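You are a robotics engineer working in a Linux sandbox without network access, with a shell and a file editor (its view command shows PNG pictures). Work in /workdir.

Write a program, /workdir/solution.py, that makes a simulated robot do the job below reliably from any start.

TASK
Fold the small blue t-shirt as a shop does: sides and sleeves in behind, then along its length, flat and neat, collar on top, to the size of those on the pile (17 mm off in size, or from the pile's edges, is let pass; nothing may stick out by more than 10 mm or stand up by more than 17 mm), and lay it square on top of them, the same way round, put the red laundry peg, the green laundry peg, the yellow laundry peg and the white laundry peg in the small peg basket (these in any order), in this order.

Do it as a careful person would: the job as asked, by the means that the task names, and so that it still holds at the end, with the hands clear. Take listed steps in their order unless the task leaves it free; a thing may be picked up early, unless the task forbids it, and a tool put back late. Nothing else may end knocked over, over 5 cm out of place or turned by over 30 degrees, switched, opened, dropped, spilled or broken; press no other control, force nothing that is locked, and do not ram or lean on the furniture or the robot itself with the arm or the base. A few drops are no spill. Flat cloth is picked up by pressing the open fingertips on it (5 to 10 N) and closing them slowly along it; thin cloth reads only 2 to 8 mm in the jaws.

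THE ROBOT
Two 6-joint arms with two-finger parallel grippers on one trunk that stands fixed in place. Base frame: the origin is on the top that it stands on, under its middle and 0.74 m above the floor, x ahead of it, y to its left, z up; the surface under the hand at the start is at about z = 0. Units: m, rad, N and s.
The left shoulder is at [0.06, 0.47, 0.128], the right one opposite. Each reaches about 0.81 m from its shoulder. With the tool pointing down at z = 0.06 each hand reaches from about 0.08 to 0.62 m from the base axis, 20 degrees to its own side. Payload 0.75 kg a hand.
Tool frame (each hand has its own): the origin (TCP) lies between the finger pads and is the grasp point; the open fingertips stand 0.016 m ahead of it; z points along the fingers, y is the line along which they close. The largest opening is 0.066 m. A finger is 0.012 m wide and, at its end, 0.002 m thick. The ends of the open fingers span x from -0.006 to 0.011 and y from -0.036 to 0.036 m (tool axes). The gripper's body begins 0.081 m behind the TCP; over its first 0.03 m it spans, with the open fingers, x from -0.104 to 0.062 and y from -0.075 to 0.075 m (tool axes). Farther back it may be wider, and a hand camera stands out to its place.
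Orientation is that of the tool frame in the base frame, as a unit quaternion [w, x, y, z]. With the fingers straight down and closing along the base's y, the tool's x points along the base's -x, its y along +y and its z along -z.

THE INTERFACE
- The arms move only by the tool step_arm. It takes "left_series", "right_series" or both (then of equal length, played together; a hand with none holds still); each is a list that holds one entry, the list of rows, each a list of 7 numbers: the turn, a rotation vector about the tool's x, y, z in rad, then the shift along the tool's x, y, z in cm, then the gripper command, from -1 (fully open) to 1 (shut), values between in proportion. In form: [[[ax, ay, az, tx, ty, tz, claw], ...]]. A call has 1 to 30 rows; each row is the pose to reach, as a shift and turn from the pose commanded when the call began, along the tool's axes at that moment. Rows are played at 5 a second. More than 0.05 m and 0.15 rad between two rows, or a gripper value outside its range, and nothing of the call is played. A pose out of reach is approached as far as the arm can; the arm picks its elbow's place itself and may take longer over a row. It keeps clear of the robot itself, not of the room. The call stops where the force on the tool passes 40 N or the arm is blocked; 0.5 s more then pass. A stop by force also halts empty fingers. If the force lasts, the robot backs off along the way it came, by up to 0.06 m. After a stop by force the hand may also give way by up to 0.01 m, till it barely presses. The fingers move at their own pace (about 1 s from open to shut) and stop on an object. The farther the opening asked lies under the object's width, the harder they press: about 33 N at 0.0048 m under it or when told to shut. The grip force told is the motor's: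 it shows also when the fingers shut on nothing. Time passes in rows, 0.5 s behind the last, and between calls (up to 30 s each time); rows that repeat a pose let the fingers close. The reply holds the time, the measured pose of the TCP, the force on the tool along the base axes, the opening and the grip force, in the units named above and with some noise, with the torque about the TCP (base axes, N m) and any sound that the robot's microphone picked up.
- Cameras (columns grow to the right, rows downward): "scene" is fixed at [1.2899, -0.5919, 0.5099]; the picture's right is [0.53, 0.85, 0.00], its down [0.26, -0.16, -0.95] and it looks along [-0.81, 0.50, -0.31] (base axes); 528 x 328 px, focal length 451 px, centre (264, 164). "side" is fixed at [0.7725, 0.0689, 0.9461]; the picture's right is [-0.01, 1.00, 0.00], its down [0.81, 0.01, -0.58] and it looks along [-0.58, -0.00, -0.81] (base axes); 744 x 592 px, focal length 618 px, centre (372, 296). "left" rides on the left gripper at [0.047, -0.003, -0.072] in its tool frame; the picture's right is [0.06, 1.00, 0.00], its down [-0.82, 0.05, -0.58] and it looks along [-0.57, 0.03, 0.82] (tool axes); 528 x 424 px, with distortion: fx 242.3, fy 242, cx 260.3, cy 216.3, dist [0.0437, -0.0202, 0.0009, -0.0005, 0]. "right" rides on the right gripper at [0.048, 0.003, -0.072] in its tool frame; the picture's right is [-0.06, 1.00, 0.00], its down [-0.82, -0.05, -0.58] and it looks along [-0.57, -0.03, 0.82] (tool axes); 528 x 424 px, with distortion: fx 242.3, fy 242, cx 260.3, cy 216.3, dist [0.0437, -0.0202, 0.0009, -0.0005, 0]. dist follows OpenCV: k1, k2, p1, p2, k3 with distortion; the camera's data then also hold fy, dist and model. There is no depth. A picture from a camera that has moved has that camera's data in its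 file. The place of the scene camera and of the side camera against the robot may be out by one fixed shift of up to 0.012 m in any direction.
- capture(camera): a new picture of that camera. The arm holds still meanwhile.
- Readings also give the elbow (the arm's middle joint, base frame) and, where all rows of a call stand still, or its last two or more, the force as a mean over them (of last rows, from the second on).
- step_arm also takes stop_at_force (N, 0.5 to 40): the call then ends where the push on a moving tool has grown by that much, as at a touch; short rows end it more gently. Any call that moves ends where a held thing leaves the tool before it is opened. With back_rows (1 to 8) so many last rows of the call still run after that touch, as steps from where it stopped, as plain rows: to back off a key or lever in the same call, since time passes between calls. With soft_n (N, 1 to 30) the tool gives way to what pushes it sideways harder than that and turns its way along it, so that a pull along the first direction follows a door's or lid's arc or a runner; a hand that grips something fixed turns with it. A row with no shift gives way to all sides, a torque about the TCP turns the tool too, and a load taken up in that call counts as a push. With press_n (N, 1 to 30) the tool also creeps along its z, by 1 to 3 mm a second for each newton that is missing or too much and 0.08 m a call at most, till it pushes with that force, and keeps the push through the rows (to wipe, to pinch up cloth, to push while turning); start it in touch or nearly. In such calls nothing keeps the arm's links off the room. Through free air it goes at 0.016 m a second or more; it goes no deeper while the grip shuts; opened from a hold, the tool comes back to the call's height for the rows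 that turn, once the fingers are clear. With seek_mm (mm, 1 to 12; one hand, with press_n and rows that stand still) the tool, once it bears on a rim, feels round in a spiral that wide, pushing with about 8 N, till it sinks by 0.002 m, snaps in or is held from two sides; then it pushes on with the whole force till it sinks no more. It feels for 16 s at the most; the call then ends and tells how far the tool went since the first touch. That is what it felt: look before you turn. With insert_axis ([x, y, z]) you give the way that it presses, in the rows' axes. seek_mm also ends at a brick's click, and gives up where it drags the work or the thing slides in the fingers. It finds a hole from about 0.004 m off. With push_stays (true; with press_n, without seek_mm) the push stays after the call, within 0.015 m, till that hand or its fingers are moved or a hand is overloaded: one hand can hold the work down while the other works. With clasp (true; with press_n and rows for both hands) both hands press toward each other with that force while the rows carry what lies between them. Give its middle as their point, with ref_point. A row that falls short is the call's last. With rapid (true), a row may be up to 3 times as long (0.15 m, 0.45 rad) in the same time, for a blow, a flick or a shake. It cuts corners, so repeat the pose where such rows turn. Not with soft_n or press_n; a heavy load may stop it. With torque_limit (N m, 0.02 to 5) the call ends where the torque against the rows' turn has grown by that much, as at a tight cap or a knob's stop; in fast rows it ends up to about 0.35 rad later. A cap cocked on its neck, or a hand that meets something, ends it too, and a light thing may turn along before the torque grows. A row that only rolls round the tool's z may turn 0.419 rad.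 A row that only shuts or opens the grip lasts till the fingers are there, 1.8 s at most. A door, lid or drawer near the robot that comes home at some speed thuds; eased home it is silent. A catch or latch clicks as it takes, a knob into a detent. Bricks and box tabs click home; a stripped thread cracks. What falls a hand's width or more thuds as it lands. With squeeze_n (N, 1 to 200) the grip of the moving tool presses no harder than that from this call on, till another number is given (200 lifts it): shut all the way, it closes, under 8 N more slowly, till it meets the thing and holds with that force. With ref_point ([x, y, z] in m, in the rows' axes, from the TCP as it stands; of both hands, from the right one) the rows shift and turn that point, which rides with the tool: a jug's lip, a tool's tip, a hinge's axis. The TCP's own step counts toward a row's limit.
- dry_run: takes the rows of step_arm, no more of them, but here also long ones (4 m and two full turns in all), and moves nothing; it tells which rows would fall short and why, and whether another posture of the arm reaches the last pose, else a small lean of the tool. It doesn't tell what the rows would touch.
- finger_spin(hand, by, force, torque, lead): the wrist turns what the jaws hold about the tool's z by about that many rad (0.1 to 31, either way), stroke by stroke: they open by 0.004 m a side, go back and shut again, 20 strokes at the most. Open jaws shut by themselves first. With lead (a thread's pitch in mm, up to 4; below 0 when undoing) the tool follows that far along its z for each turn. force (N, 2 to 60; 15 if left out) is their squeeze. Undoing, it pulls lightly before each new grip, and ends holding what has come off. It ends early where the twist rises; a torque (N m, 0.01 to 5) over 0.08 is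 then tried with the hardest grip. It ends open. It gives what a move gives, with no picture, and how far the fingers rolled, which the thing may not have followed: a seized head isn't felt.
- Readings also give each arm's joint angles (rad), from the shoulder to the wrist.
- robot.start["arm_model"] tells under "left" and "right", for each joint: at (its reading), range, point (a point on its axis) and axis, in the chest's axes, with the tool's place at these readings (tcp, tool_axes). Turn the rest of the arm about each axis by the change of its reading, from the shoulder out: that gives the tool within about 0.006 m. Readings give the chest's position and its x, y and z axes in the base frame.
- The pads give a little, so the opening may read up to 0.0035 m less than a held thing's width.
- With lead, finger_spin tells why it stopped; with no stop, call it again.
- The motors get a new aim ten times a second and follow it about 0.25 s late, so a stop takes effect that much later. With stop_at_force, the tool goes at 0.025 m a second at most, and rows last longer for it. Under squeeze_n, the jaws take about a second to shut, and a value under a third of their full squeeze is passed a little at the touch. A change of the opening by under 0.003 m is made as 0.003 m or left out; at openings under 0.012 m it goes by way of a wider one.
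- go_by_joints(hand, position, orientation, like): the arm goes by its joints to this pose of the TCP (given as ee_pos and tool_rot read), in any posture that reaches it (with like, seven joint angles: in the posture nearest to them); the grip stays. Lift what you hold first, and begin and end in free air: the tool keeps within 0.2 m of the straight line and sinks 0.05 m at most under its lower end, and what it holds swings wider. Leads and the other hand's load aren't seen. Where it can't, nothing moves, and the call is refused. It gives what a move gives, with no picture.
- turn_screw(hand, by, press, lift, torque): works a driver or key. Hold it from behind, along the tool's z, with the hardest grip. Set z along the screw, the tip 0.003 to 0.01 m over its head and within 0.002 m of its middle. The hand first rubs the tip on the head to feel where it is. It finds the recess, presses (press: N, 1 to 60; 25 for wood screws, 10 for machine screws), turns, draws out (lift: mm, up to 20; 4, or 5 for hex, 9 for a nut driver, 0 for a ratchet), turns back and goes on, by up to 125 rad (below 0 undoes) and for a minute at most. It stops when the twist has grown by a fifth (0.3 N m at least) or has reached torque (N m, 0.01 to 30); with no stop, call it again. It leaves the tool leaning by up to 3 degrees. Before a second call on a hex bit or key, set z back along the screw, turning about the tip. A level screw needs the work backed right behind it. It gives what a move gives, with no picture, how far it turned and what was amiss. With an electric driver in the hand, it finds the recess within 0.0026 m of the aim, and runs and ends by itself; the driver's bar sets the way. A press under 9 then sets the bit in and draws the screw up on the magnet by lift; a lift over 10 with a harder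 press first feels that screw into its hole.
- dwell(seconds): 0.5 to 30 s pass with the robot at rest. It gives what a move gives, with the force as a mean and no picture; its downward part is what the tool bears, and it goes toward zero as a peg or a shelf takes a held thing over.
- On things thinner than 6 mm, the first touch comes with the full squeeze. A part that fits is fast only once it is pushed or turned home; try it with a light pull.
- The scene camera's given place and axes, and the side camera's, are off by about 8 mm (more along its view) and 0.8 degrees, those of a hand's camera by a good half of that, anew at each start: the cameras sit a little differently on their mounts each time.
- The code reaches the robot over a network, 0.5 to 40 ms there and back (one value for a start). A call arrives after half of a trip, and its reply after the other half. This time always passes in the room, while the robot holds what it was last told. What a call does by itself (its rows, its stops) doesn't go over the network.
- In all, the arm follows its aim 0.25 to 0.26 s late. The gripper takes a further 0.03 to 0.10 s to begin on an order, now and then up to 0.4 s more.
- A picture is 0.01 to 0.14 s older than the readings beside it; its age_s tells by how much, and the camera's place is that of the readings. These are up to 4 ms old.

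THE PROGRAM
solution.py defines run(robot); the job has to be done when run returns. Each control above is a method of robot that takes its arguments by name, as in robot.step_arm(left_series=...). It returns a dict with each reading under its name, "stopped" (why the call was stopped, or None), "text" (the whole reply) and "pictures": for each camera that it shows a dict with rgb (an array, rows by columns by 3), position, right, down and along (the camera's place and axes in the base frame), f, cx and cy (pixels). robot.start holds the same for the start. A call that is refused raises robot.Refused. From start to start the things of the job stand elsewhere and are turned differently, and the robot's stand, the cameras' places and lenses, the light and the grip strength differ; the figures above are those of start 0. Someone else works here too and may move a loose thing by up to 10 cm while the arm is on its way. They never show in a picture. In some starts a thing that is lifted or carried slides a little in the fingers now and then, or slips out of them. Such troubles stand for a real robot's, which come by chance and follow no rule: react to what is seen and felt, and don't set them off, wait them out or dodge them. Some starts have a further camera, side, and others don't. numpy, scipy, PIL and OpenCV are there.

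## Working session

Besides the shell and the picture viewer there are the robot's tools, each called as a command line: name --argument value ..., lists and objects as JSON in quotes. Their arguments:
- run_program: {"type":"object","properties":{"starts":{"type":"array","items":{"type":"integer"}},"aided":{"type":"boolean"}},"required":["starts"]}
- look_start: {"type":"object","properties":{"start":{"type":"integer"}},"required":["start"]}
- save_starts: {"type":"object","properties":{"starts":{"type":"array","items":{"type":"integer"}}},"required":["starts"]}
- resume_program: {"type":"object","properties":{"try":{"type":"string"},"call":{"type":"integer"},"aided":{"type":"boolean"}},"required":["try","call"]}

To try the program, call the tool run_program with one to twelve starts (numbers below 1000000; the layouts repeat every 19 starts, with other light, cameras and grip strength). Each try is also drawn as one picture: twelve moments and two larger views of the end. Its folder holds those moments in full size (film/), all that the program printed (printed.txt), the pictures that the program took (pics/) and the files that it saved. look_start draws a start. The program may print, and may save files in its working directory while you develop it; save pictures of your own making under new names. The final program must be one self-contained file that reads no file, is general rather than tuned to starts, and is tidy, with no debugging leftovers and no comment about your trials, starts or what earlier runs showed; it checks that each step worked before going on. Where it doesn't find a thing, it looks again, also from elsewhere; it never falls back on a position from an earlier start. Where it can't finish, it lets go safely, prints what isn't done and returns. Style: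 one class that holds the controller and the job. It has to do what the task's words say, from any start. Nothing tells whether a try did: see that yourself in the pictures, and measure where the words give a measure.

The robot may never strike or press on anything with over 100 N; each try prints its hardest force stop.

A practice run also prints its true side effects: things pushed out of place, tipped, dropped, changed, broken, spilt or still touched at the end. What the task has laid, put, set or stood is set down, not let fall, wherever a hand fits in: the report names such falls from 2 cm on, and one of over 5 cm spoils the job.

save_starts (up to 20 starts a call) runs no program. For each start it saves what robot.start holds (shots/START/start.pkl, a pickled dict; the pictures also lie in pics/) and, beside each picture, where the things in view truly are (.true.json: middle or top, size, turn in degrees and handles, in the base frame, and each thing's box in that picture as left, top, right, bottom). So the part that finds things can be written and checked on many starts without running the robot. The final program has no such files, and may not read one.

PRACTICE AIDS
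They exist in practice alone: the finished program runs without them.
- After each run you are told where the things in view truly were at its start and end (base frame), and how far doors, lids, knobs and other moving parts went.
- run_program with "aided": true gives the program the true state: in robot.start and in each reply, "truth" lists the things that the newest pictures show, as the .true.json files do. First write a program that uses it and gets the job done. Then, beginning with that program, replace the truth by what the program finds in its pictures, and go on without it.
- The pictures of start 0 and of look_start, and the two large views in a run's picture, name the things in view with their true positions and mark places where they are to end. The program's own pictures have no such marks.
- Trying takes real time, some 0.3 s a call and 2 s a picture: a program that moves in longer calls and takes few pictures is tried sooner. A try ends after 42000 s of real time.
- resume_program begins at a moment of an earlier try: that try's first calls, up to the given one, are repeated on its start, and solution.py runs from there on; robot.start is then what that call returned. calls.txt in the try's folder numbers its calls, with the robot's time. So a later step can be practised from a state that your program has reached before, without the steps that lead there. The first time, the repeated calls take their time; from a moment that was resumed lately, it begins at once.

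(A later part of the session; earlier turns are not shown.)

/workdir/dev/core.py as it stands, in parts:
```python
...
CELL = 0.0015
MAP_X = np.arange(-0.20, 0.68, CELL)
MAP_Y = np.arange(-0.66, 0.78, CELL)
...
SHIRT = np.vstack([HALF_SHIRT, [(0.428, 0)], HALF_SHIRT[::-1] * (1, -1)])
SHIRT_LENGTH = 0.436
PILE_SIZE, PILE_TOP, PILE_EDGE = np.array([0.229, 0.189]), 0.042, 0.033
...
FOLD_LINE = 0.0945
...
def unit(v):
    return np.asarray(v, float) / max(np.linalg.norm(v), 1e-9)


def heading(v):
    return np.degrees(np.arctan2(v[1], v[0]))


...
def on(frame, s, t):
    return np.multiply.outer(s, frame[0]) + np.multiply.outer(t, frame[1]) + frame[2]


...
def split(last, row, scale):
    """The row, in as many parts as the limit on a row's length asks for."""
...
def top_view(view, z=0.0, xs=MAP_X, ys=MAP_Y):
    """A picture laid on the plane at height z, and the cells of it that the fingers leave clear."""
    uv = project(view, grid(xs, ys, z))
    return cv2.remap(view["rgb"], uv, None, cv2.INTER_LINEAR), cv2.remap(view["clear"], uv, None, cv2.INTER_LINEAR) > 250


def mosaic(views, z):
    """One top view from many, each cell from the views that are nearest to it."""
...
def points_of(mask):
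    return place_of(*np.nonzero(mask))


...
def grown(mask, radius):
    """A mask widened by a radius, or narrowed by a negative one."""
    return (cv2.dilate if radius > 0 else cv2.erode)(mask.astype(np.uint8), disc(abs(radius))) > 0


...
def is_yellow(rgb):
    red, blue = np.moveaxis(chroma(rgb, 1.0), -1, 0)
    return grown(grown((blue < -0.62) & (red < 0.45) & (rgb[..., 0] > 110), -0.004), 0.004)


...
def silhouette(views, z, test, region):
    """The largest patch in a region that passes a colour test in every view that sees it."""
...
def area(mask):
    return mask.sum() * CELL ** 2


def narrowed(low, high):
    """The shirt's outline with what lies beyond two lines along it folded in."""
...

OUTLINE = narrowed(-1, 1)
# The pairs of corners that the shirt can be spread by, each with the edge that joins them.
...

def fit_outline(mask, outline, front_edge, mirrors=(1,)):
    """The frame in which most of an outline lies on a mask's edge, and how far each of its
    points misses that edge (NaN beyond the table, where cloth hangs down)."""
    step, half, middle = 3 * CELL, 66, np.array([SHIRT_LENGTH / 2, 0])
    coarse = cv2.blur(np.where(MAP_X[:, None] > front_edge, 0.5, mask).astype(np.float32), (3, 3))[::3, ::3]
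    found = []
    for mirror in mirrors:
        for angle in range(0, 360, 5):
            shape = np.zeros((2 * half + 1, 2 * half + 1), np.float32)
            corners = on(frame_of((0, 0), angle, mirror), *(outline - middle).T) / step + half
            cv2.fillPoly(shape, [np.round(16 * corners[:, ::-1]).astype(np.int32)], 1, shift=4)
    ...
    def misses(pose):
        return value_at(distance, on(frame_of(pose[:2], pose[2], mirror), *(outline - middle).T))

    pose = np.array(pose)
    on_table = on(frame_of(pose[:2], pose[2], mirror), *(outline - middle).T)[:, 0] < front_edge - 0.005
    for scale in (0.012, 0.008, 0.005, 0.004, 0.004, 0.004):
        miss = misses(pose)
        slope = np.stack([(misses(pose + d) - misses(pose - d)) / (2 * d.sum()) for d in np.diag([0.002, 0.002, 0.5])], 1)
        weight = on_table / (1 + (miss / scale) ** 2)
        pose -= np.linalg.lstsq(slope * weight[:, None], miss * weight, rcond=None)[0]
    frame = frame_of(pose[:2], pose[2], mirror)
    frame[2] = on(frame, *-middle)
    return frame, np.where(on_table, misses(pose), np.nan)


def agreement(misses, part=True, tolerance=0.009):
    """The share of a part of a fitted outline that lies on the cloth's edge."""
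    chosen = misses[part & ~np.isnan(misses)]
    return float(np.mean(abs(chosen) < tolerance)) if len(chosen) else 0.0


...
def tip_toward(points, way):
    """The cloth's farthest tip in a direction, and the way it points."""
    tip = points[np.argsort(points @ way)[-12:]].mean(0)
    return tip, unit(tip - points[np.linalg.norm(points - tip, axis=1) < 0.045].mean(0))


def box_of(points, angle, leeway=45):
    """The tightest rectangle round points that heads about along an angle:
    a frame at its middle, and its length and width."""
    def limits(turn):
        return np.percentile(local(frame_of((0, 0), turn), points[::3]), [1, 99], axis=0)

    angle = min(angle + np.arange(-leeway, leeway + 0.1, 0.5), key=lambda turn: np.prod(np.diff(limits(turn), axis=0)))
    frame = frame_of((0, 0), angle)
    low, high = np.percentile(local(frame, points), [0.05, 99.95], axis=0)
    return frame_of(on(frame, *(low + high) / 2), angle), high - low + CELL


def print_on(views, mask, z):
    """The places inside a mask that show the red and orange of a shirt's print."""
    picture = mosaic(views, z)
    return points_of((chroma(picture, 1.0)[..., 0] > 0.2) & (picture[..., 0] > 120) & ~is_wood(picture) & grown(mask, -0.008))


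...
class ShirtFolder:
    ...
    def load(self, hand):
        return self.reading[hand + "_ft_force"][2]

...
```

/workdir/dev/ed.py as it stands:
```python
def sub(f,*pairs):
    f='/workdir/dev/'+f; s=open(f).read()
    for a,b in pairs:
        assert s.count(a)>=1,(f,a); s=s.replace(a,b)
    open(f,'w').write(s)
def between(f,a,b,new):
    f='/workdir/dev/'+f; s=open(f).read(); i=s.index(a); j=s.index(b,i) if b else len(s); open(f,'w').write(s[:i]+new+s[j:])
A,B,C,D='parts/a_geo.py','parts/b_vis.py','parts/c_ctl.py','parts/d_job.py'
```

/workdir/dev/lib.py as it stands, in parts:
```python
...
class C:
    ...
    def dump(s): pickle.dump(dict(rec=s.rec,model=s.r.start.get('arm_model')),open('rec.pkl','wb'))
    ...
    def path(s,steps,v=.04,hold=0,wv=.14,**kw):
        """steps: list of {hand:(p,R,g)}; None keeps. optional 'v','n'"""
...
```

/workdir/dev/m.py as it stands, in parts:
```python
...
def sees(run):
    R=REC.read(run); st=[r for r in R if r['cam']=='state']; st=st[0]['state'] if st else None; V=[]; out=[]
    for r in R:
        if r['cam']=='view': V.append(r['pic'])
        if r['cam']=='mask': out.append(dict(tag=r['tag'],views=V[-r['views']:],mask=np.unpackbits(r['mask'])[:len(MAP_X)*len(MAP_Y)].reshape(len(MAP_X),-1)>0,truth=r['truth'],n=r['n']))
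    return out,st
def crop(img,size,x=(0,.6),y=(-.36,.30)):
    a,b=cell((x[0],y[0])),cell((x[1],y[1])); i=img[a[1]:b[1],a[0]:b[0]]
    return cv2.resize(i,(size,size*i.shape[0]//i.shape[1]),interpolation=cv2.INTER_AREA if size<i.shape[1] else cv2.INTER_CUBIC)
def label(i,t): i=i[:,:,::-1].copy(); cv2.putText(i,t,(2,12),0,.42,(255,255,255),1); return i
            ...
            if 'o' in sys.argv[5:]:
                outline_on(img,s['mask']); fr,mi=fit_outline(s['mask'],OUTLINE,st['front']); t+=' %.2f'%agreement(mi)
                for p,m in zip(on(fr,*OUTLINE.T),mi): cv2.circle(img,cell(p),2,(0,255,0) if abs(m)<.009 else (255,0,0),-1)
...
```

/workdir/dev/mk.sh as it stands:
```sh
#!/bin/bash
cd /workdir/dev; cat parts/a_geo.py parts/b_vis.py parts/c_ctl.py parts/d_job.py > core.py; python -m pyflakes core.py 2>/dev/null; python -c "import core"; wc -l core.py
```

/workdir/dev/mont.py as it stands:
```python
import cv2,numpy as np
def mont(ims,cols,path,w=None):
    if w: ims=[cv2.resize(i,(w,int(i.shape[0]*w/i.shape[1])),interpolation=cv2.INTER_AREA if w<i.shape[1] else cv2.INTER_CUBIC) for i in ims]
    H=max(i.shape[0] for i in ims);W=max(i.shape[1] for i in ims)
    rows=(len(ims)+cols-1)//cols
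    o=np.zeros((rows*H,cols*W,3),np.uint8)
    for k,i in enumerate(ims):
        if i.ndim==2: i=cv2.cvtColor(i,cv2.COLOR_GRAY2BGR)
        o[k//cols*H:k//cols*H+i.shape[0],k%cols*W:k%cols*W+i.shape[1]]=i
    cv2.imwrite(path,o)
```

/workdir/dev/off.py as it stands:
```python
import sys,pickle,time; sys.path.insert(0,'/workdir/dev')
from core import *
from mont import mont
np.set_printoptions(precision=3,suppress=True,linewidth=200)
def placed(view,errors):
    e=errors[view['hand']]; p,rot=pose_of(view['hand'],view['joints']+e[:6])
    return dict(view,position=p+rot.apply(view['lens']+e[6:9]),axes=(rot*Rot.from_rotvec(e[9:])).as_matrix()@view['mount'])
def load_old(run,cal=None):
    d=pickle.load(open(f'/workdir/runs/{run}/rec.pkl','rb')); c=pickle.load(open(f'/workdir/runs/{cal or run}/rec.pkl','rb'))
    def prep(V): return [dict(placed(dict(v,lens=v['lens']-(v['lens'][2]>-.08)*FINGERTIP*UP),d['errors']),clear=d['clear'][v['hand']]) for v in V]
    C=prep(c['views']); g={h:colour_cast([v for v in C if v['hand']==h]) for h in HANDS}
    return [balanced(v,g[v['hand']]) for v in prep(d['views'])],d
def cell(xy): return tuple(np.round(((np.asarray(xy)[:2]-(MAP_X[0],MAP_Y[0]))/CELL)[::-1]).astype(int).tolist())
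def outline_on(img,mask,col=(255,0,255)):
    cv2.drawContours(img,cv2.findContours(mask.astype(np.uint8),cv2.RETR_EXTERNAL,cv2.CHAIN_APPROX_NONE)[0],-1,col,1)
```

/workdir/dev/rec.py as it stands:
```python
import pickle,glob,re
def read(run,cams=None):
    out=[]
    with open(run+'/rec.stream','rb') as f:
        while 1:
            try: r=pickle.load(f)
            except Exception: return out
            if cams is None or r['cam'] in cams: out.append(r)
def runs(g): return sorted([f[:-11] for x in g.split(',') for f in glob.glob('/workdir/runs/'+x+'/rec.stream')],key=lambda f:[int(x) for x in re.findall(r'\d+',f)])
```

View /workdir/dev/a.png

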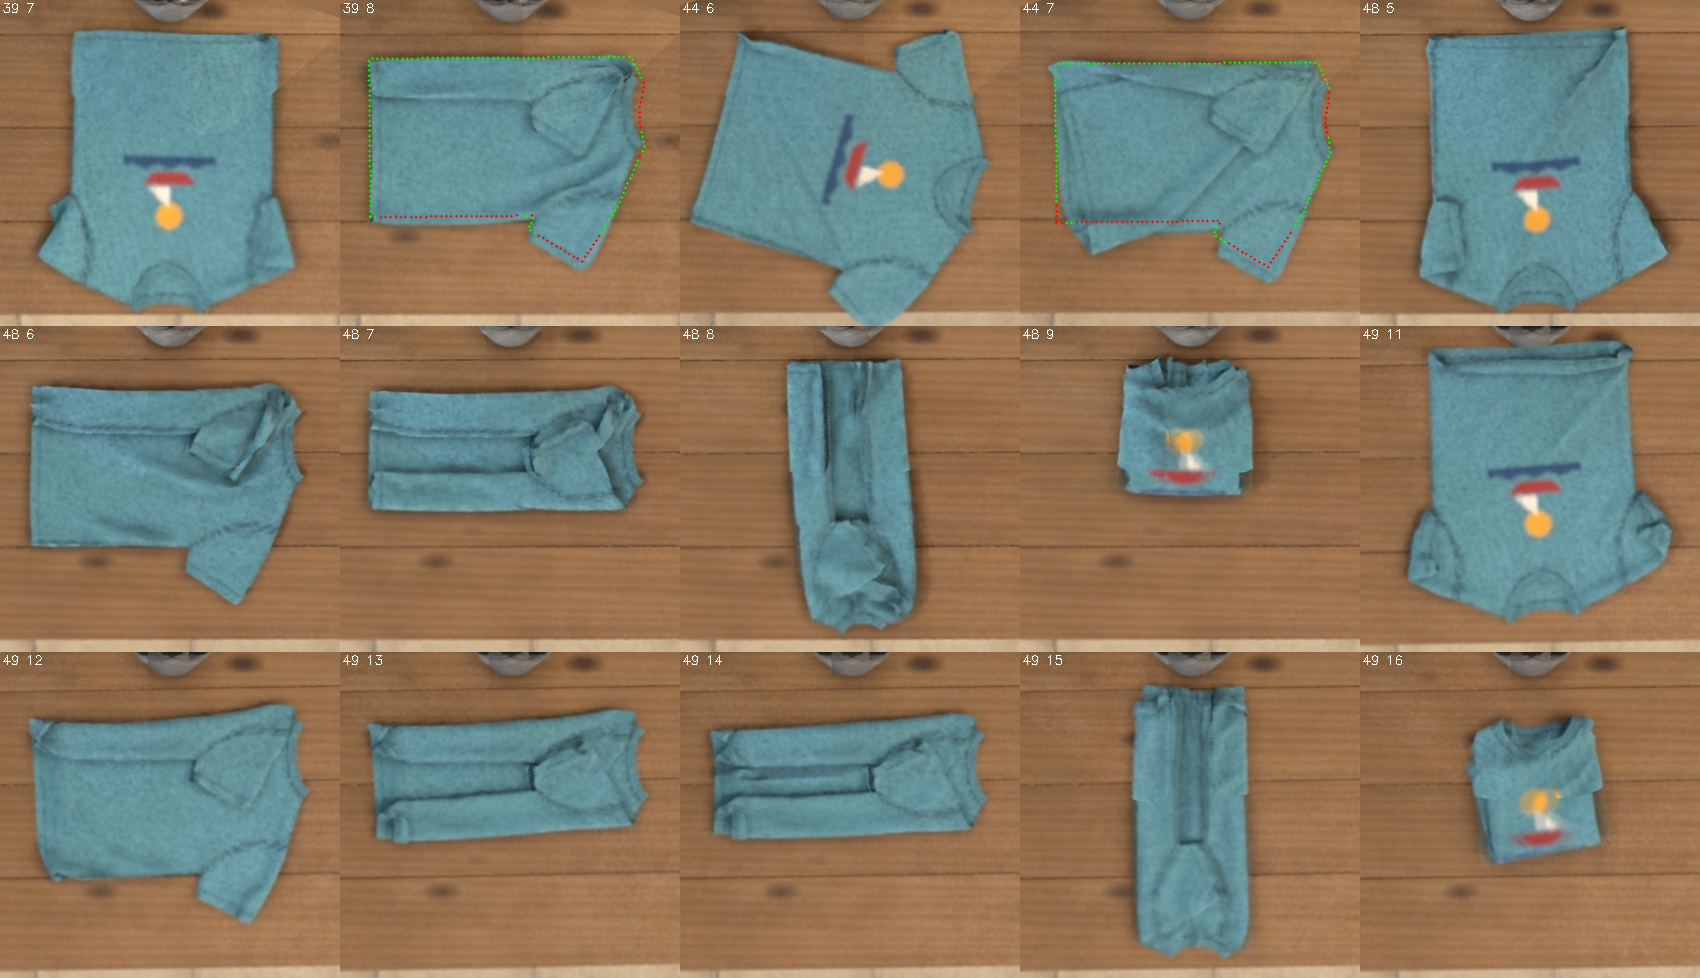

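```bash
cd /workdir; ls runs/022_start49/film; python - <<'EOF'
import sys; sys.path.insert(0,'dev')
from off import *
import rec as REC
R=REC.read('/workdir/runs/022_start49')
ims=[]
def cr(p,c,rad,size=420):
    ax=np.stack([p[k] for k in('right','down','along')],1) if 'axes' not in p else p['axes']; d=(np.array(c)-p['position'])@ax; u=np.array([p['cx'],p['cy']])+p['f']*d[:2]/d[2]; k=size/(2*rad*p['f']/d[2])
    return cv2.warpAffine(p['rgb'],np.array([[k,0,size/2-k*u[0]],[0,k,size/2-k*u[1]]]),(size,size),flags=cv2.INTER_CUBIC)[:,:,::-1]
for r in R:
    if r['cam']=='side' and r['tag'] in('fold_length1','lift_onto_pile1'): ims.append(cr(r['pic'],r['truth']['small blue t-shirt']['centre'],.17))
V=[r for r in R if r['cam']=='view' and r['n']>310 and r['n']<335 and r['pic']['hand']=='left']
for r in V[1:3]: ims.append(cr(r['pic'],r['truth']['small blue t-shirt']['centre'],.17))
mont(ims,4,'dev/a.png'); print(r['truth']['small blue t-shirt']); print(r['truth']['folded yellow t-shirt'])
EOF
sed -n 316,345p runs/022_start49/log.txt | cut -c1-210
```

```text
00_0s.png
01_29s.png
02_75s.png
03_100s.png
04_128s.png
05_162s.png
06_219s.png
07_275s.png
08_343s.png
09_424s.png
10_527s.png
11_638s.png
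{'name': 'small blue t-shirt', 'centre': [0.235, 0.002, 0.015], 'corners': [[0.345, -0.069, 0.019], [0.315, 0.106, 0.013], [0.116, 0.062, 0.008], [0.159, -0.099, 0.003]], 'top_z': 0.041, 'own_corners': [[0.17, -0.055, 0.009], [0.148, 0.036, 0.009], [0.2, -0.042, 0.032], [0.249, -0.045, 0.009]], 'lies_open': 0.27, 'neck': [0.13, 0.008, 0.002]}
{'name': 'folded yellow t-shirt', 'centre': [0.306, 0.459, 0.031], 'size': [0.189, 0.229, 0.021], 'yaw': 108.0, 'tilt': 0, 'foot_top_z': [0.021, 0.042]}
#304 step t 497.5 r2   rapid | l [370,150,265] e[-38,19,65] F[-8.5,5.6,-6.1] w66.0 | r [367,-147,268] e[-41,-19,68] F[-4.9,-3.9,-1.6] w65.8 
#305 step t 498.6 r1   rapid | l [408,130,201] e[1,-1,1] F[-10.1,6.4,-4.7] w66.0 | r [408,-128,197] e[0,0,-3] F[-10.3,-7.1,-5.2] w65.8 
>> pinch15 t=498.6 real=4456 #305 ({left:([470,72,0] yaw-90lean[0, -28] [0,0]) right:([470,-68,0] yaw90lean[0, 28] [0,0])} 0.036)
#306 step t 499.6 r1   rapid | l [471,100,88] e[2,-2,1] F[-11.5,7.7,-0.6] w35.9 | r [468,-97,84] e[-1,2,-4] F[-11.7,-7.2,-0.9] w35.9 
#307 step t 500.9 r6    | l [471,72,30] e[2,0,0] F[-4.0,4.2,3.4] w35.9 | r [467,-65,26] e[-2,4,-4] F[-10.3,-9.3,1.3] w35.9 
#308 step t 502.0 r21    | l [469,70,8] e[-1,-1,8] F[-1.1,1.3,11.7] w36.1 | r [472,-67,9] e[3,2,9] F[1.6,1.1,8.6] w36.1 
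#309 step t 509.1 r186    | l [467,70,10] e[-2,-2,-2] F[-3.6,2.3,-2.8] w3.4 | r [470,-69,8] e[1,-1,-4] F[-1.5,-0.2,-4.3] w3.1 
#310 step t 514.0 r119    | l [161,71,31] e[-1,-1,3] F[0.9,-0.8,5.1] w3.4 | r [166,-68,30] e[4,1,2] F[0.8,3.2,4.7] w2.9 
#311 step t 516.7 r45    | l [235,203,220] e[-2,2,0] F[-2.0,3.2,-4.8] w22.4 | r [239,-201,221] e[2,-2,1] F[-4.1,-2.0,-5.4] w21.8 
#312 SNAP fold_length1 c[235,2,15] top0.041 open0.27 oc[[170,-55,9],[148,36,9],[200,-42,32],[249,-45,9]] n[0.13,0.008,0.002]
>> lift_onto_pile1 t=516.7 real=4835 #312 ()
>> locate_pile2 t=516.7 real=4835 #312 ()
#313 step t 519.0 r2   rapid | l [233,465,304] e[1,-1,4] F[-5.2,-0.1,-8.4] w66.0 
>> see_packet1 t=519.0 real=4838 #314 ()
#315 step t 521.4 r2   rapid | l [261,275,403] e[-9,75,-37] F[-3.6,4.7,-8.0] w66.0 | r [261,-199,379] e[-9,1,-61] F[-2.0,-5.2,-9.5] w66.0 
#316 step t 522.9 r1   rapid | l [271,202,441] e[1,2,1] F[-3.1,3.3,-5.4] w66.0 | r [268,-199,441] e[-2,1,1] F[-3.2,-5.6,-10.8] w66.0 
see16 #318 area 0.0374
<< see_packet1 (frame[235,10]@7.5 [217,193])
#320 step t 525.2 r2   rapid | r [300,-357,267] e[0,3,2] F[1.0,0.9,3.3] w66.0 
#321 step t 526.9 r2   rapid | l [230,136,103] e[0,2,1] F[1.2,0.4,4.9] w61.9 
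#322 step t 528.2 r1    | l [234,101,45] e[-1,-1,-1] F[-4.3,8.3,3.8] w61.9 
#323 step t 529.1 r4    | l [235,103,17] e[0,1,1] F[-0.6,1.9,9.5] w61.9 
#324 step t 531.9 r58    | l [238,79,21] e[1,0,-1] F[0.7,-3.6,-6.8] w4.7 
#325 step t 538.4 r168    | l [318,457,118] e[28,-85,62] F[8.4,4.9,-1.1] w4.7 
#326 step t 540.5 r58    | l [289,541,57] e[0,-1,1] F[1.1,-0.7,6.6] w4.7 
#327 step t 543.2 r51    | l [268,609,128] e[1,0,-2] F[2.0,1.0,-6.3] w23.7 
#328 SNAP lift_onto_pile1 c[318,458,57] top0.088 open0.25 oc[[271,380,52],[260,468,50],[294,407,73],[341,414,50]] n[0.23,0.434,0.045]
>> move_basket2 t=543.2 real=5189 #328 ([170,-254])
#329 step t 545.6 r2   rapid | r [-56,-253,241] e[0,0,1] F[4.2,-6.2,-5.0] w66.0 
#331 step t 546.8 r1   rapid | r [22,-175,129] e[1,-4,1] F[0.5,1.7,5.0] w45.0 
```

View /workdir/dev/a.png

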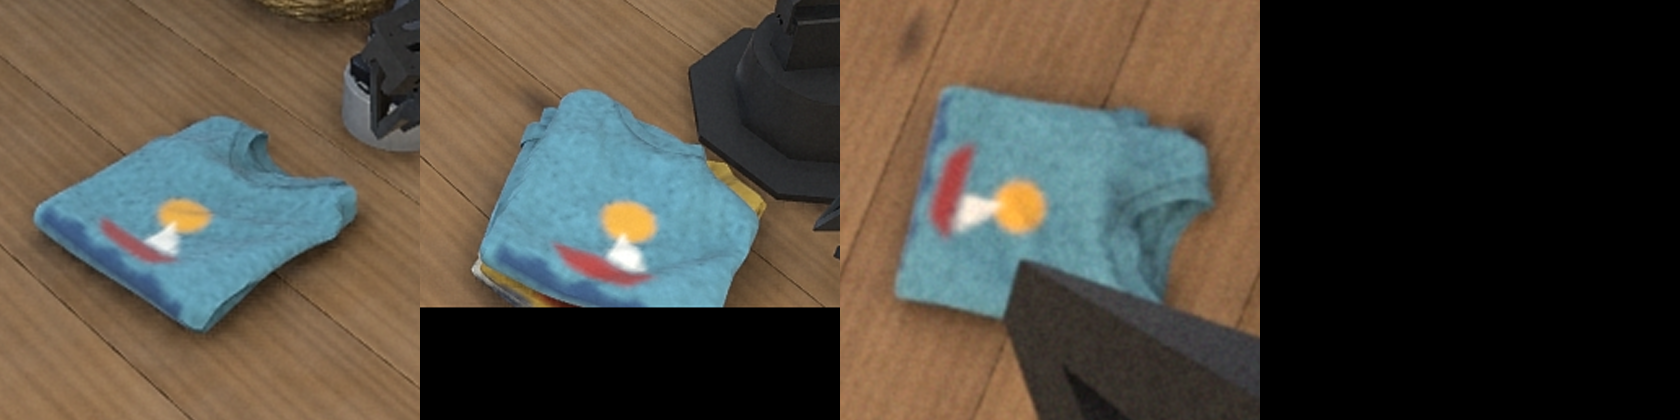

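```bash
cd /workdir/runs; for s in 38 43; do echo == $s; grep -B7 "!! hang_out1" 022_start$s/log.txt | cut -c1-170; done; for s in 40 41 43 45 49; do echo == $s; grep -h -B6 "!! pinch" 022_start$s/log.txt | grep -v "rapid\|^--" | awk '/>> pinch/{print} {a[NR]=$0} /!! pinch/{print a[NR-2]; print a[NR-1]}' | cut -c1-190 | head -9; done; grep -h TEXT 022*/log.txt | wc -l; grep -B3 -A1 "TEXT" 022_start45/log.txt | cut -c1-200 | head -6; grep -h "out of reach" 022_start4[58]/calls.txt | cut -c1-300 | head -5
```

```text
== 38
>> pinch1 t=149.9 real=287 #95 ({right:([334,81,5] yaw8lean[26, 3] [-382,-924])})
#96 step t 151.8 r2   rapid | r [302,59,89] e[-6,-1,-4] F[-5.6,-19.4,-3.7] w33.8 
#97 step t 153.2 r25    | r [334,63,30] e[-2,-2,-5] F[-4.6,-8.4,2.0] w33.8 
#98 step t 154.1 r28    | r [337,66,10] e[1,2,5] F[0.9,6.8,9.5] w33.6 
#99 step t 155.8 r56    | r [333,83,13] e[-1,2,1] F[-3.6,-12.7,-1.0] w1.7 
#100 step t 162.4 r138    | r [282,-110,261] e[-108,235,249] F[0.7,1.6,3.4] w0.8 
#101 step t 165.3 r64    | r [388,-343,12] e[-2,2,0] F[2.5,0.7,6.3] w0.8 
!! hang_out1: Hitch the fingers are empty
== 43
#93 step t 143.9 r8    | r [364,-57,28] e[-2,-2,-2] F[1.8,2.1,4.9] w33.6 
#94 step t 144.8 r18    | r [367,-54,4] e[2,1,4] F[1.5,-0.2,8.9] w33.6 
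#95 step t 145.6 r18    | r [367,-54,3] e[2,2,5] F[1.8,2.0,9.2] w33.2 
#96 step t 146.3 r22    | r [367,-54,3] e[2,2,6] F[1.5,-0.2,11.4] w33.2 
#97 step t 148.0 r52    | r [361,-38,10] e[1,2,-2] F[-5.6,-6.2,-5.1] w1.2 
#98 step t 154.6 r138    | r [267,-76,307] e[-123,269,295] F[-0.4,0.4,3.3] w1.2 
#99 step t 157.9 r69    | r [391,-347,14] e[1,-2,2] F[1.8,1.2,5.4] w0.8 
!! hang_out1: Hitch the fingers are empty
== 40
>> pinch2 t=185.9 real=633 #115 ({left:([228,44,0] yaw8lean[-2, 0] [-143,990]) right:([387,-328,0] yaw29lean[-2, -1] [484,-875])})
#119 step t 191.8 r18    | l [227,58,3] e[1,-3,4] F[1.0,-3.1,11.2] w33.6 | r [396,-342,1] e[1,1,2] F[4.7,0.7,12.9] w33.8 
#120 step t 193.5 r42    | l [231,42,10] e[3,-3,-2] F[-0.6,3.4,-6.4] w0.0 | r [387,-327,10] e[-1,1,-2] F[-1.2,-0.4,-7.5] w2.9 
#173 step t 274.4 r22    | l [240,43,2] e[0,-2,6] F[0.9,2.8,11.7] w33.6 | r [405,-360,1] e[1,1,3] F[3.6,0.7,14.2] w33.6 
#174 step t 276.1 r41    | l [248,27,9] e[0,-4,-3] F[-1.9,2.8,-6.9] w2.1 | r [400,-343,9] e[1,2,-3] F[-0.3,-0.6,-7.7] w0.0 
>> pinch13 t=435.2 real=3763 #274 ({left:([104,168,0] yaw-130lean[1, 2] [-771,637]) right:([90,-148,0] yaw114lean[1, -2] [-915,-403])})
#278 step t 441.9 r12    | l [90,178,3] e[0,0,3] F[0.0,-1.8,14.7] w33.4 | r [74,-152,4] e[0,4,4] F[-0.2,-0.2,15.8] w33.6 
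#279 step t 443.6 r37    | l [103,165,12] e[0,-3,0] F[-1.1,2.1,-7.8] w0.2 | r [90,-147,12] e[0,1,0] F[-0.1,-0.3,-7.6] w3.8 
>> pinch25 t=731.3 real=6427 #452 ({left:([86,165,0] yaw-134lean[1, 1] [-719,695]) right:([58,-156,0] yaw144lean[2, -1] [-590,-807])})
== 41
#161 step t 262.0 r15    | r [283,188,9] e[1,2,3] F[-4.3,-8.0,6.3] w33.9 
#162 step t 263.7 r31    | r [270,181,9] e[3,1,-3] F[4.1,6.7,-3.9] w0.0 
== 43
#111 step t 168.1 r17    | l [245,43,4] e[1,-3,5] F[-0.5,-0.8,13.9] w33.6 | r [402,-349,2] e[1,1,6] F[2.3,-0.8,13.6] w33.6 
#112 step t 170.3 r54    | l [251,25,10] e[3,-5,-2] F[-2.0,6.3,-4.8] w0.0 | r [393,-333,10] e[-2,1,-2] F[0.0,-0.6,-8.0] w2.0 
>> pinch3 t=174.2 real=804 #119 ({left:([254,30,0] yaw15lean[-2, -1] [-257,966]) right:([393,-329,0] yaw23lean[-2, -1] [388,-922])})
#123 step t 179.8 r11    | l [250,44,3] e[0,-2,4] F[1.8,-1.6,11.7] w33.6 | r [400,-343,2] e[0,2,4] F[-2.6,-1.1,12.6] w34.0 
#124 step t 181.5 r35    | l [253,30,7] e[-1,0,-5] F[-1.8,3.7,-5.9] w0.0 | r [391,-328,10] e[-2,1,-2] F[-0.2,-1.0,-7.6] w2.8 
>> pinch6 t=231.5 real=1647 #158 ({left:([234,72,0] yaw17lean[-2, -1] [-288,958]) right:([377,-351,0] yaw25lean[-2, -1] [420,-907])})
#161 step t 236.6 r26    | l [230,85,5] e[0,-2,5] F[3.1,-2.9,13.8] w33.2 | r [388,-365,13] e[4,1,13] F[-1.7,-0.7,36.3] w33.6 
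#162 step t 238.3 r45    | l [233,71,10] e[-2,-1,-2] F[-1.6,2.6,-7.5] w0.8 | r [379,-350,15] e[3,1,3] F[-5.3,-2.1,-4.3] w0.0 
== 45
>> pinch5 t=258.5 real=1676 #151 ({right:([383,-331,0] yaw9lean[-2, 0] [158,-987])})
#154 step t 262.9 r12    | r [386,-348,4] e[1,0,4] F[2.9,-0.1,14.7] w33.9 
#155 step t 264.7 r42    | r [383,-330,12] e[0,1,0] F[-1.5,-1.4,-7.4] w0.0 
TEXT clock: 275.2 left_ee_pos: [0.0919, -0.0022, 0.0252] left_tool_rot: [0.043, 0.917, 0.396, 0.027] left_ft_force: [0.0, -3.4, 5.2] left_wrist_torque: [0.25, 0.08, 0.0] left_gripper_width: 
#167 go_b t 276.0 r17    
TEXT clock: 288.2 left_ee_pos: [0.0903, -0.0009, 0.0279] left_tool_rot: [0.038, 0.922, 0.383, 0.028] left_ft_force: [0.1, 0.1, 4.1] left_wrist_torque: [0.29, -0.03, 0.0] left_gripper_width: 
#180 go_b t 288.9 r22    
TEXT clock: 301.0 left_ee_pos: [0.0906, -0.0001, 0.0261] left_tool_rot: [0.041, 0.92, 0.39, 0.027] left_ft_force: [-0.8, -3.3, 4.0] left_wrist_torque: [0.25, 0.03, 0.04] left_gripper_width: 
#193 go_b t 301.7 r17    
== 49
>> pinch13 t=453.6 real=3897 #277 ({right:([227,-164,0] yaw94lean[0, -2] [0,0]) left:([207,159,0] yaw-86lean[0, 2] [0,0])} 0.024)
#281 step t 459.2 r4    | l [207,159,3] e[1,0,3] F[-0.1,0.6,15.1] w23.9 | r [228,-164,2] e[0,0,2] F[0.2,3.0,14.2] w23.9 
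#282 step t 466.7 r162    | l [205,158,7] e[-2,-1,-5] F[1.3,-0.8,-7.7] w1.0 | r [227,-166,12] e[-1,-2,0] F[-0.6,-0.2,-7.7] w2.3 
4
#164 step t 273.0 r1   rapid | l [87,4,93] e[-3,0,-2] F[0.7,14.6,-3.3] w34.1 | r [401,-344,93] e[1,-2,-2] F[-11.7,-4.1,-1.0] w33.5 
#165 step t 274.3 r2    | l [87,2,26] e[-2,0,-4] F[-0.3,-4.3,4.9] w34.1 | r [399,-346,29] e[2,-2,-1] F[3.2,1.4,5.4] w33.5 
#166 step t 275.2 r11  OOR  | l [90,3,11] e[1,0,10] F[0.0,-3.4,5.2] w34.1 | r [398,-341,3] e[0,2,3] F[2.9,-0.8,14.9] w33.5 
TEXT clock: 275.2 left_ee_pos: [0.0919, -0.0022, 0.0252] left_tool_rot: [0.043, 0.917, 0.396, 0.027] left_ft_force: [0.0, -3.4, 5.2] left_wrist_torque: [0.25, 0.08, 0.0] left_gripper_width: 0.0341 lef
#167 go_b t 276.0 r17    
--
```

```bash
cd /workdir/runs; grep -h "^16[4-7]\b" 022_start45/calls.txt | cut -c1-400; grep -h "^2\(19\|2[0-3]\)\b" 022_start48/calls.txt | cut -c1-300;  sed -n 216,223p 022_start48/log.txt | cut -c1-200; grep -rh "out of reach" 0[01]*/log.txt 0[01]*/printed.txt 2>/dev/null | grep -o ".\{60\}out of reach.\{120\}" | head -3; cd ..; python - <<'EOF'
import sys; sys.path.insert(0,'dev')
from m import *
R=REC.read('/workdir/runs/022_start42'); V=[r['pic'] for r in R if r['cam']=='view']; st=R[-1]['state']; ims=[]
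for v in V[:3]:
    mask=silhouette([v],PILE_EDGE,is_yellow,st['table']&(MAP_Y>.05)); print(area(mask),box_of(points_of(mask),0)[0][2],st['front'])
    img=top_view(v,PILE_EDGE)[0]; outline_on(img,mask); ims.append(label(crop(img,300,(.1,.6),(.25,.75)),''))
mont(ims,3,'dev/a.png')
EOF
```

```text
164 273.0 s step_arm
165 274.3 s step_arm
166 275.2 s step_arm
167 276.0 s go_by_joints
219 362.8 s step_arm
220 367.3 s step_arm
221 368.0 s go_by_joints
222 368.7 s go_by_joints
223 368.8 s capture
#214 step t 350.6 r2   rapid | l [361,157,264] e[-36,17,64] F[-5.1,3.6,-2.7] w66.0 | r [376,-142,264] e[-40,-23,64] F[-9.6,-7.0,-6.0] w66.0 
#215 step t 351.7 r1   rapid | l [395,142,199] e[-2,2,-1] F[-10.1,7.1,-3.8] w66.0 | r [416,-120,198] e[1,-1,-2] F[-12.6,-7.7,-5.5] w66.0 
>> pinch8 t=351.7 real=2738 #215 ({left:([463,85,0] yaw-86lean[2, -28] [0,0]) right:([473,-55,0] yaw94lean[-2, 28] [0,0])} 0.036)
#216 step t 352.7 r1   rapid | l [460,117,85] e[-2,2,-2] F[-11.7,7.5,-2.4] w36.1 | r [474,-87,85] e[-1,-1,-2] F[-13.4,-8.0,-1.6] w36.1 
#217 step t 354.0 r1    | l [463,87,27] e[-1,2,-3] F[-10.3,8.3,2.2] w36.1 | r [473,-56,26] e[0,-1,-4] F[-11.5,-9.2,2.3] w36.1 
#218 step t 354.9 r13    | l [465,83,6] e[2,-2,6] F[3.4,-1.7,8.0] w36.1 | r [474,-52,7] e[1,3,7] F[3.2,1.3,9.7] w36.1 
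#219 step t 362.8 r178    | l [463,84,7] e[-1,-1,-5] F[-3.1,1.6,-5.3] w3.9 | r [473,-54,8] e[0,1,-4] F[-2.8,-1.4,-4.7] w4.4 
#220 step t 367.3 r111  OOR  | l [112,60,40] e[12,0,12] F[2.9,9.8,2.2] w3.7 | r [110,-79,32] e[0,2,4] F[0.0,1.4,5.1] w4.1 
er_force', 'right_joint angles', 'right_elbow', 'right hand out of reach, approached as far as the arm can', "left joints allow a turn about the tool's z of", "right joints allow a turn about 
0.023442750000000002 [0.357 0.504] 0.5155000000000006
0.01494225 [0.308 0.499] 0.5155000000000006
0.026217 [0.363 0.5  ] 0.5155000000000006
```

View /workdir/dev/a.png

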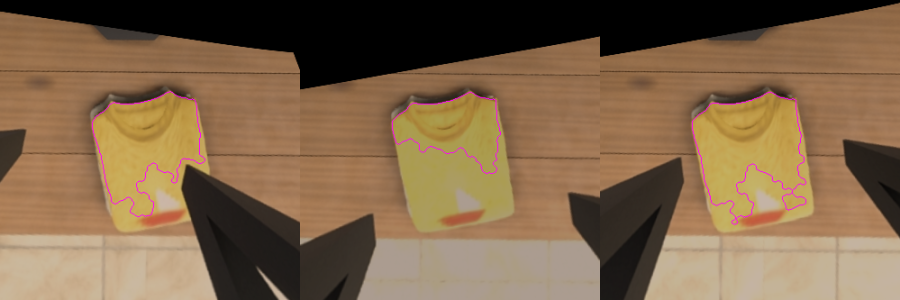

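```bash
cd /workdir/dev; python - <<'EOF'
from ed import *
sub(B,("grown(grown((blue < -0.62) & (red < 0.45) & (rgb[..., 0] > 110), -0.004), 0.004)","grown(grown((red + blue < -0.35) & (red > -0.1) & (rgb[..., 0] > 110), -0.004), 0.004)"))
between(B,"OUTLINE = narrowed(-1, 1)","def fit_outline",'''OUTLINE, HALF_FOLDED = narrowed(-1, 1), narrowed(-FOLD_LINE, 1)
BODY = abs(OUTLINE[:, 1]) < 0.159
# The pairs of corners that the shirt can be spread by, each with the edge that joins them.
HOLDS = [(SHIRT[[0, -1]], OUTLINE[:, 0] < 0.002),
         (SHIRT[[0, 3]], (OUTLINE[:, 1] > 0.157) & (OUTLINE[:, 0] < 0.336)),
         (SHIRT[[-1, -4]], (OUTLINE[:, 1] < -0.157) & (OUTLINE[:, 0] < 0.336))]


''')
sub(B,('''def fit_outline(mask, outline, front_edge, mirrors=(1,)):
    """The frame in which most of an outline lies on a mask's edge, and how far each of its
    points misses that edge (NaN beyond the table, where cloth hangs down)."""''','''def fit_outline(mask, outline, firm, front_edge, mirrors=(1,)):
    """The frame in which most of an outline, above all its firm part, lies on a mask's edge, and
    how far each of its points misses that edge (NaN beyond the table, where cloth hangs down)."""'''),
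("weight = on_table / (1","weight = on_table * np.where(firm, 1, 0.3) / (1"))
sub('m.py',("OUTLINE,st","OUTLINE,BODY,st"))
EOF
bash mk.sh; cat > t.py <<'EOF'
from m import *
D=[]
for run in REC.runs('022_start*'):
    R=REC.read(run); st=R[-1]['state']; v=[r['pic'] for r in R if r['cam']=='view'][0]
    mask=silhouette([v],PILE_EDGE,is_yellow,st['table']&(MAP_Y>.05)); f,sz=box_of(points_of(mask),0); T=R[-1]['truth'].get('folded yellow t-shirt',{})
    print(run[-2:],'%.4f'%area(mask),f[2],'%.1f'%heading(f[0]),sz,T.get('centre'),T.get('yaw'),'front %.3f'%st['front'])
    for s in sees(run)[0]:
        D.append(dict(name=run[-2:]+'-'+s['tag'][3:],mask=np.packbits(s['mask']),img=mosaic(s['views'],.004),truth=s['truth']['small blue t-shirt'],st={k:st[k] for k in('front','pile','middle_y')},nprint=len(print_on(s['views'],s['mask'],.004))))
pickle.dump(D,open('d22.pkl','wb'))
EOF
python t.py
```

```text
1313 core.py
38 0.0315 [0.302 0.528] 8.0 [0.212 0.183] [0.314, 0.522, 0.031] 93.0 front 0.513
39 0.0342 [0.319 0.43 ] 3.0 [0.217 0.183] [0.317, 0.43, 0.031] 91.0 front 0.522
40 0.0302 [0.302 0.543] -26.0 [0.212 0.184] [0.307, 0.543, 0.031] 60.0 front 0.508
41 0.0299 [0.351 0.478] 13.0 [0.214 0.181] [0.359, 0.476, 0.031] 100.0 front 0.513
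42 0.0281 [0.362 0.507] 14.0 [0.212 0.18 ] [0.365, 0.508, 0.031] 101.0 front 0.516
43 0.0337 [0.299 0.366] -0.5 [0.216 0.183] [0.303, 0.367, 0.031] 90.0 front 0.513
44 0.0299 [0.307 0.576] -23.0 [0.213 0.185] [0.31, 0.57, 0.031] 62.0 front 0.519
45 0.0340 [0.328 0.399] -0.5 [0.215 0.183] [0.337, 0.403, 0.031] 89.0 front 0.513
46 0.0339 [0.301 0.394] -2.0 [0.215 0.183] [0.299, 0.395, 0.031] 87.0 front 0.472
47 0.0270 [0.336 0.581] 14.0 [0.213 0.18 ] [0.331, 0.583, 0.031] 102.0 front 0.522
48 0.0295 [0.321 0.541] -17.0 [0.214 0.185] [0.325, 0.534, 0.031] 68.0 front 0.520
49 0.0331 [0.303 0.465] 20.5 [0.214 0.182] [0.306, 0.459, 0.031] 108.0 front 0.525
```

```bash
cd /workdir/dev; python - <<'EOF'
from ed import *
sub(B,("def box_of(",'''def free_corners(frame, misses, points):
    """The holds whose two corners are seen lying free: their marks, tips and the ways these point."""
    middle = on(frame, SHIRT_LENGTH / 2, 0)
    for marks, edge in HOLDS:
        places = on(frame, *marks.T)
        close = [points[np.linalg.norm(points - place, axis=1) < 0.08] for place in places]
        if min(map(len, close)) < 150 or agreement(misses, edge, 0.03) < 0.85:
            continue
        sleeve = np.linalg.norm(OUTLINE - marks[1], axis=1) < 0.11
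        if marks[1, 0] > 0 and agreement(misses, sleeve, 0.016) < 0.7:
            continue
        tips, sides = np.array([tip_toward(c, unit(place - middle)) for c, place in zip(close, places)]).transpose(1, 0, 2)
        bulk = max((np.linalg.norm(points - tip, axis=1) < 0.045).sum() for tip in tips) * CELL ** 2
        if np.linalg.norm(tips - places, axis=1).max() < 0.05 and bulk < 0.38 * np.pi * 0.045 ** 2:
            yield marks, tips, sides


def box_of('''))
EOF
bash mk.sh; cat > t.py <<'EOF'
from m import *
for run in REC.runs('022_start*'):
    r=REC.read(run,('state',))[-1]; f=r['state']['pile']; T=r['truth'].get('folded yellow t-shirt')
    if f is not None: print(run[-2:],np.round(1000*(f[2]-T['centre'][:2])).astype(int),'%.1f'%(heading(f[0])-T['yaw']+90),end='; ')
print()
D=pickle.load(open('d22.pkl','rb')); last=None
for d in D:
    mask=np.unpackbits(d['mask'])[:len(MAP_X)*len(MAP_Y)].reshape(len(MAP_X),-1)>0
    if area(mask)<.05 or int(d['name'][3:])>12: continue
    fr,mi=fit_outline(mask,OUTLINE,BODY,d['st']['front']); oc=np.array(d['truth']['own_corners'])[:,:2]; s=''
    for marks,tips,sides in free_corners(fr,mi,points_of(mask)):
        ds=np.linalg.norm(tips[:,None]-oc,axis=2); k=ds.argmin(1); want='HS' if marks[1,0]>0 else 'HH'; got=''.join('HHSS'[i] for i in k)
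        bad=got!=want or ds.min(1).max()>.035; near2=np.sort(ds,1)[:,1].min()<.06
        s+=' '+want+('!' if bad else '')+('2' if near2 else '')
    print(('\n' if d['name'][:2]!=last else '')+f"{d['name']}:{area(mask)*1000:.0f},{agreement(mi,BODY):.2f}{s}",end=' | '); last=d['name'][:2]
EOF
python t.py
```

```text
1330 core.py
38 [-9  2] 0.5; 39 [2 0] 2.0; 40 [-4 -3] 0.5; 41 [-6  0] 1.0; 43 [-4  0] -0.5; 44 [-2  3] 1.5; 45 [-9 -4] -0.5; 46 [ 2 -1] 1.0; 47 [ 7 -3] 2.0; 48 [-2  5] 2.0; 49 [-2  5] 0.5; 

38-2:53,0.34 | 38-3:56,0.30 | 38-4:59,0.26 | 38-5:101,0.34 | 38-6:61,0.39 | 38-7:98,0.30 | 38-8:73,0.39 | 38-9:79,0.47 HH | 38-10:72,0.50 | 38-11:122,0.71 HH HS | 38-12:143,0.99 HH HS HS! | 
39-2:66,0.36 | 39-3:97,0.43 HS | 39-4:58,0.27 | 39-5:117,0.62 HH HS | 39-6:148,0.84 HH | 39-7:143,0.94 HH HS | 39-8:115,0.57 HS | 
40-2:54,0.25 | 40-3:55,0.27 | 40-4:87,0.28 | 40-6:53,0.31 | 40-7:52,0.32 | 40-8:78,0.39 | 40-9:78,0.30 | 40-10:90,0.51 HS | 40-11:146,0.82 HH | 40-12:142,1.00 HH HS | 
41-2:51,0.18 | 41-3:54,0.38 | 41-4:57,0.48 | 41-5:103,0.43 | 41-6:103,0.51 HS | 41-7:97,0.49 HS | 41-8:146,0.85 HH HS | 41-9:137,0.99 HH | 41-10:138,1.00 | 41-11:137,0.99 | 41-12:137,0.99 HH | 
43-2:52,0.44 | 43-3:52,0.43 | 43-4:52,0.45 | 43-5:81,0.28 | 43-6:55,0.52 | 
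44-2:63,0.21 | 44-3:97,0.30 | 44-4:59,0.39 | 44-5:94,0.47 HH HS | 44-6:148,0.98 HH HS | 44-7:120,0.50 | 
45-3:91,0.30 | 45-4:69,0.45 HH! | 45-5:71,0.46 | 45-6:72,0.46 | 45-7:72,0.46 | 45-8:72,0.46 | 
46-2:72,0.30 | 46-3:99,0.38 HS | 46-4:61,0.37 | 46-5:95,0.31 | 46-6:72,0.59 | 46-7:107,0.66 HH | 46-8:104,0.85 HH | 46-9:145,0.98 HH HS | 46-10:139,1.00 HH | 46-11:138,1.00 HH | 46-12:137,0.98 HH | 
47-3:109,0.70 HH | 47-4:146,0.99 HH HS | 47-5:149,0.95 HH | 47-6:144,1.00 HH HS | 47-7:142,0.78 HH | 47-8:140,0.66 HH HS HS | 47-9:52,0.37 | 47-10:97,0.39 | 47-11:132,0.51 | 47-12:67,0.36 | 
48-2:60,0.21 | 48-3:100,0.47 HS | 48-4:144,0.80 HH | 48-5:140,1.00 HH | 48-6:112,0.55 HS | 48-7:78,0.44 | 48-8:76,0.45 | 
49-2:72,0.43 HH | 49-3:144,0.72 HH HS | 49-4:146,0.79 HH HS | 49-5:144,0.79 HH HS | 49-6:139,0.68 HS HS | 49-7:50,0.36 | 49-8:94,0.29 HS | 49-10:108,0.64 HH | 49-11:142,0.99 HH HS | 49-12:111,0.55 HS | 
```

```bash
cd /workdir/dev; cat > t.py <<'EOF'
from m import *
D=pickle.load(open('d22.pkl','rb'))
for d in D:
    if d['name'] not in '38-5 38-7 41-5 44-3 45-3 46-5 47-10 41-10 39-3 40-4 43-5 47-11 45-4 49-2 40-8 38-9'.split(): continue
    mask=np.unpackbits(d['mask'])[:len(MAP_X)*len(MAP_Y)].reshape(len(MAP_X),-1)>0
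    frame,misses=fit_outline(mask,OUTLINE,BODY,d['st']['front']); points=points_of(mask); middle = on(frame, SHIRT_LENGTH / 2, 0); s=''
    for marks, edge in HOLDS:
        places = on(frame, *marks.T)
        close = [points[np.linalg.norm(points - place, axis=1) < 0.08] for place in places]
        if min(map(len, close)) < 150 or agreement(misses, edge, 0.03)<.6: continue
        sleeve = np.linalg.norm(OUTLINE - marks[1], axis=1) < 0.11
        tips, sides = np.array([tip_toward(c, unit(place - middle)) for c, place in zip(close, places)]).transpose(1, 0, 2)
        bulk = max((np.linalg.norm(points - tip, axis=1) < 0.045).sum() for tip in tips) * CELL ** 2/np.pi/.045**2
        s+=f" | {'HS' if marks[1,0]>0 else 'HH'} e{agreement(misses, edge, 0.03):.2f} s{agreement(misses, sleeve, 0.016):.2f} d{np.linalg.norm(tips - places, axis=1).max():.3f} b{bulk:.2f} L{np.linalg.norm(tips[0]-tips[1]):.3f}"
    print(d['name'],s)
EOF
python t.py
```

```text
38-5  | HS e0.77 s0.97 d0.059 b0.32 L0.363
38-7 
38-9  | HH e0.98 s0.70 d0.037 b0.31 L0.306 | HS e0.88 s0.40 d0.055 b0.33 L0.293
39-3  | HS e1.00 s0.70 d0.034 b0.30 L0.351
40-4 
40-8 
41-5  | HS e1.00 s0.67 d0.030 b0.32 L0.346
41-10  | HH e1.00 s1.00 d0.011 b0.39 L0.306 | HS e0.76 s0.40 d0.060 b0.39 L0.368 | HS e0.85 s0.43 d0.048 b0.33 L0.367
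43-5 
44-3  | HS e0.73 s1.00 d0.060 b0.30 L0.343
45-3  | HS e0.88 s1.00 d0.056 b0.34 L0.312
45-4  | HH e1.00 s0.81 d0.041 b0.37 L0.345 | HS e0.96 s0.40 d0.043 b0.37 L0.301
46-5 
47-10  | HS e1.00 s0.67 d0.026 b0.34 L0.350
47-11  | HS e1.00 s0.67 d0.023 b0.35 L0.328 | HS e0.91 s0.81 d0.061 b0.31 L0.282
49-2  | HH e1.00 s0.93 d0.035 b0.31 L0.278 | HS e1.00 s0.67 d0.020 b0.31 L0.323
```

```bash
cd /workdir/dev; python - <<'EOF'
from ed import *
between(B,"def free_corners(","def box_of(",'''def free_corners(frame, misses, points):
    """The holds whose two corners are seen lying free: their marks, tips and the ways these point.
    Cloth that has been stretched lies askew, so the corners may be well off the fitted outline."""
    middle = on(frame, SHIRT_LENGTH / 2, 0)
    for marks, edge in HOLDS:
        places, sleeved = on(frame, *marks.T), marks[1, 0] > 0
        close = [points[np.linalg.norm(points - place, axis=1) < 0.11] for place in places]
        telling = np.linalg.norm(OUTLINE - marks[1], axis=1) < 0.11 if sleeved else edge
        if min(map(len, close)) < 150 or agreement(misses, telling, 0.02) < 0.75 or agreement(misses, edge, 0.04) < 0.7:
            continue
        tips, sides = np.array([tip_toward(c, unit(place - middle)) for c, place in zip(close, places)]).transpose(1, 0, 2)
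        bluntness = max((np.linalg.norm(points - tip, axis=1) < 0.045).sum() for tip in tips) * CELL ** 2 / (np.pi * 0.045 ** 2)
        length = np.linalg.norm(tips[0] - tips[1]) / np.linalg.norm(marks[0] - marks[1])
        if np.linalg.norm(tips - places, axis=1).max() < 0.09 and bluntness < 0.42 and 0.88 < length < 1.08:
            yield marks, tips, sides


''')
EOF
bash mk.sh; cat > t.py <<'EOF'
from m import *
D=pickle.load(open('d22.pkl','rb')); last=None
for d in D:
    mask=np.unpackbits(d['mask'])[:len(MAP_X)*len(MAP_Y)].reshape(len(MAP_X),-1)>0
    if area(mask)<.075 or int(d['name'][3:])>12: continue
    fr,mi=fit_outline(mask,OUTLINE,BODY,d['st']['front']); oc=np.array(d['truth']['own_corners'])[:,:2]; s=''
    for marks,tips,sides in free_corners(fr,mi,points_of(mask)):
        ds=np.linalg.norm(tips[:,None]-oc,axis=2); k=ds.argmin(1); want='HS' if marks[1,0]>0 else 'HH'; got=''.join('HHSS'[i] for i in k)
        bad=got!=want or ds.min(1).max()>.035; near2=np.sort(ds,1)[:,1].min()<.06
        s+=' '+want+('!' if bad else '')+('2' if near2 else '')
    o=HALF_FOLDED; f2,m2=fit_outline(mask,o,o[:,1]>-.06,d['st']['front'],(1,-1)); a=agreement(m2,o[:,1]>-.06); e=m2[(o[:,1]<-.09)&(o[:,0]>.02)&(o[:,0]<.36)]
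    if a>.6 and area(mask)<.13: s+=f' half{a:.2f} edge{np.median(e)*1000:.0f}~{np.ptp(e)*1000:.0f} p{d["nprint"]}'
    print(('\n' if d['name'][:2]!=last else '')+f"{d['name']}{s}",end='|'); last=d['name'][:2]
EOF
python t.py
```

```text
1330 core.py

38-5 HS|38-7 HS|38-9 HH|38-11 HH HS half0.64 edge-73~89 p907|38-12 HH HS HS!|
39-3 HS half0.66 edge26~237 p0|39-5 HH HS half0.77 edge-14~32 p0|39-6 HH|39-7 HH HS|39-8 HS half0.84 edge-15~6 p0|
40-4|40-8|40-9|40-10 half0.63 edge61~235 p0|40-11 HH|40-12 HH HS|
41-5 half0.61 edge25~226 p1087|41-6 HS half0.65 edge25~226 p1091|41-7 HS|41-8 HH|41-9 HH|41-10 HH|41-11 HH|41-12 HH|
43-5|
44-3 HS|44-5 HH HS half0.74 edge33~119 p0|44-6 HH|44-7 half0.64 edge-12~14 p0|
45-3 HS|
46-3 HS|46-5 HS|46-7 HH|46-8 HH|46-9 HH HS|46-10 HH|46-11 HH|46-12 HH|
47-3 HH|47-4 HH HS! HS|47-5 HH|47-6 HH HS|47-7 HH HS|47-8 HS|47-10 HS|47-11 HS|
48-3 HS half0.64 edge23~235 p0|48-4 HH|48-5 HH|48-6 HS half0.78 edge-2~10 p0|48-7|48-8|
49-3 HH HS|49-4 HH HS|49-5 HH HS|49-6 HS|49-8 HS|49-10 HH|49-11 HH HS|49-12 HS half0.73 edge2~18 p0|
```

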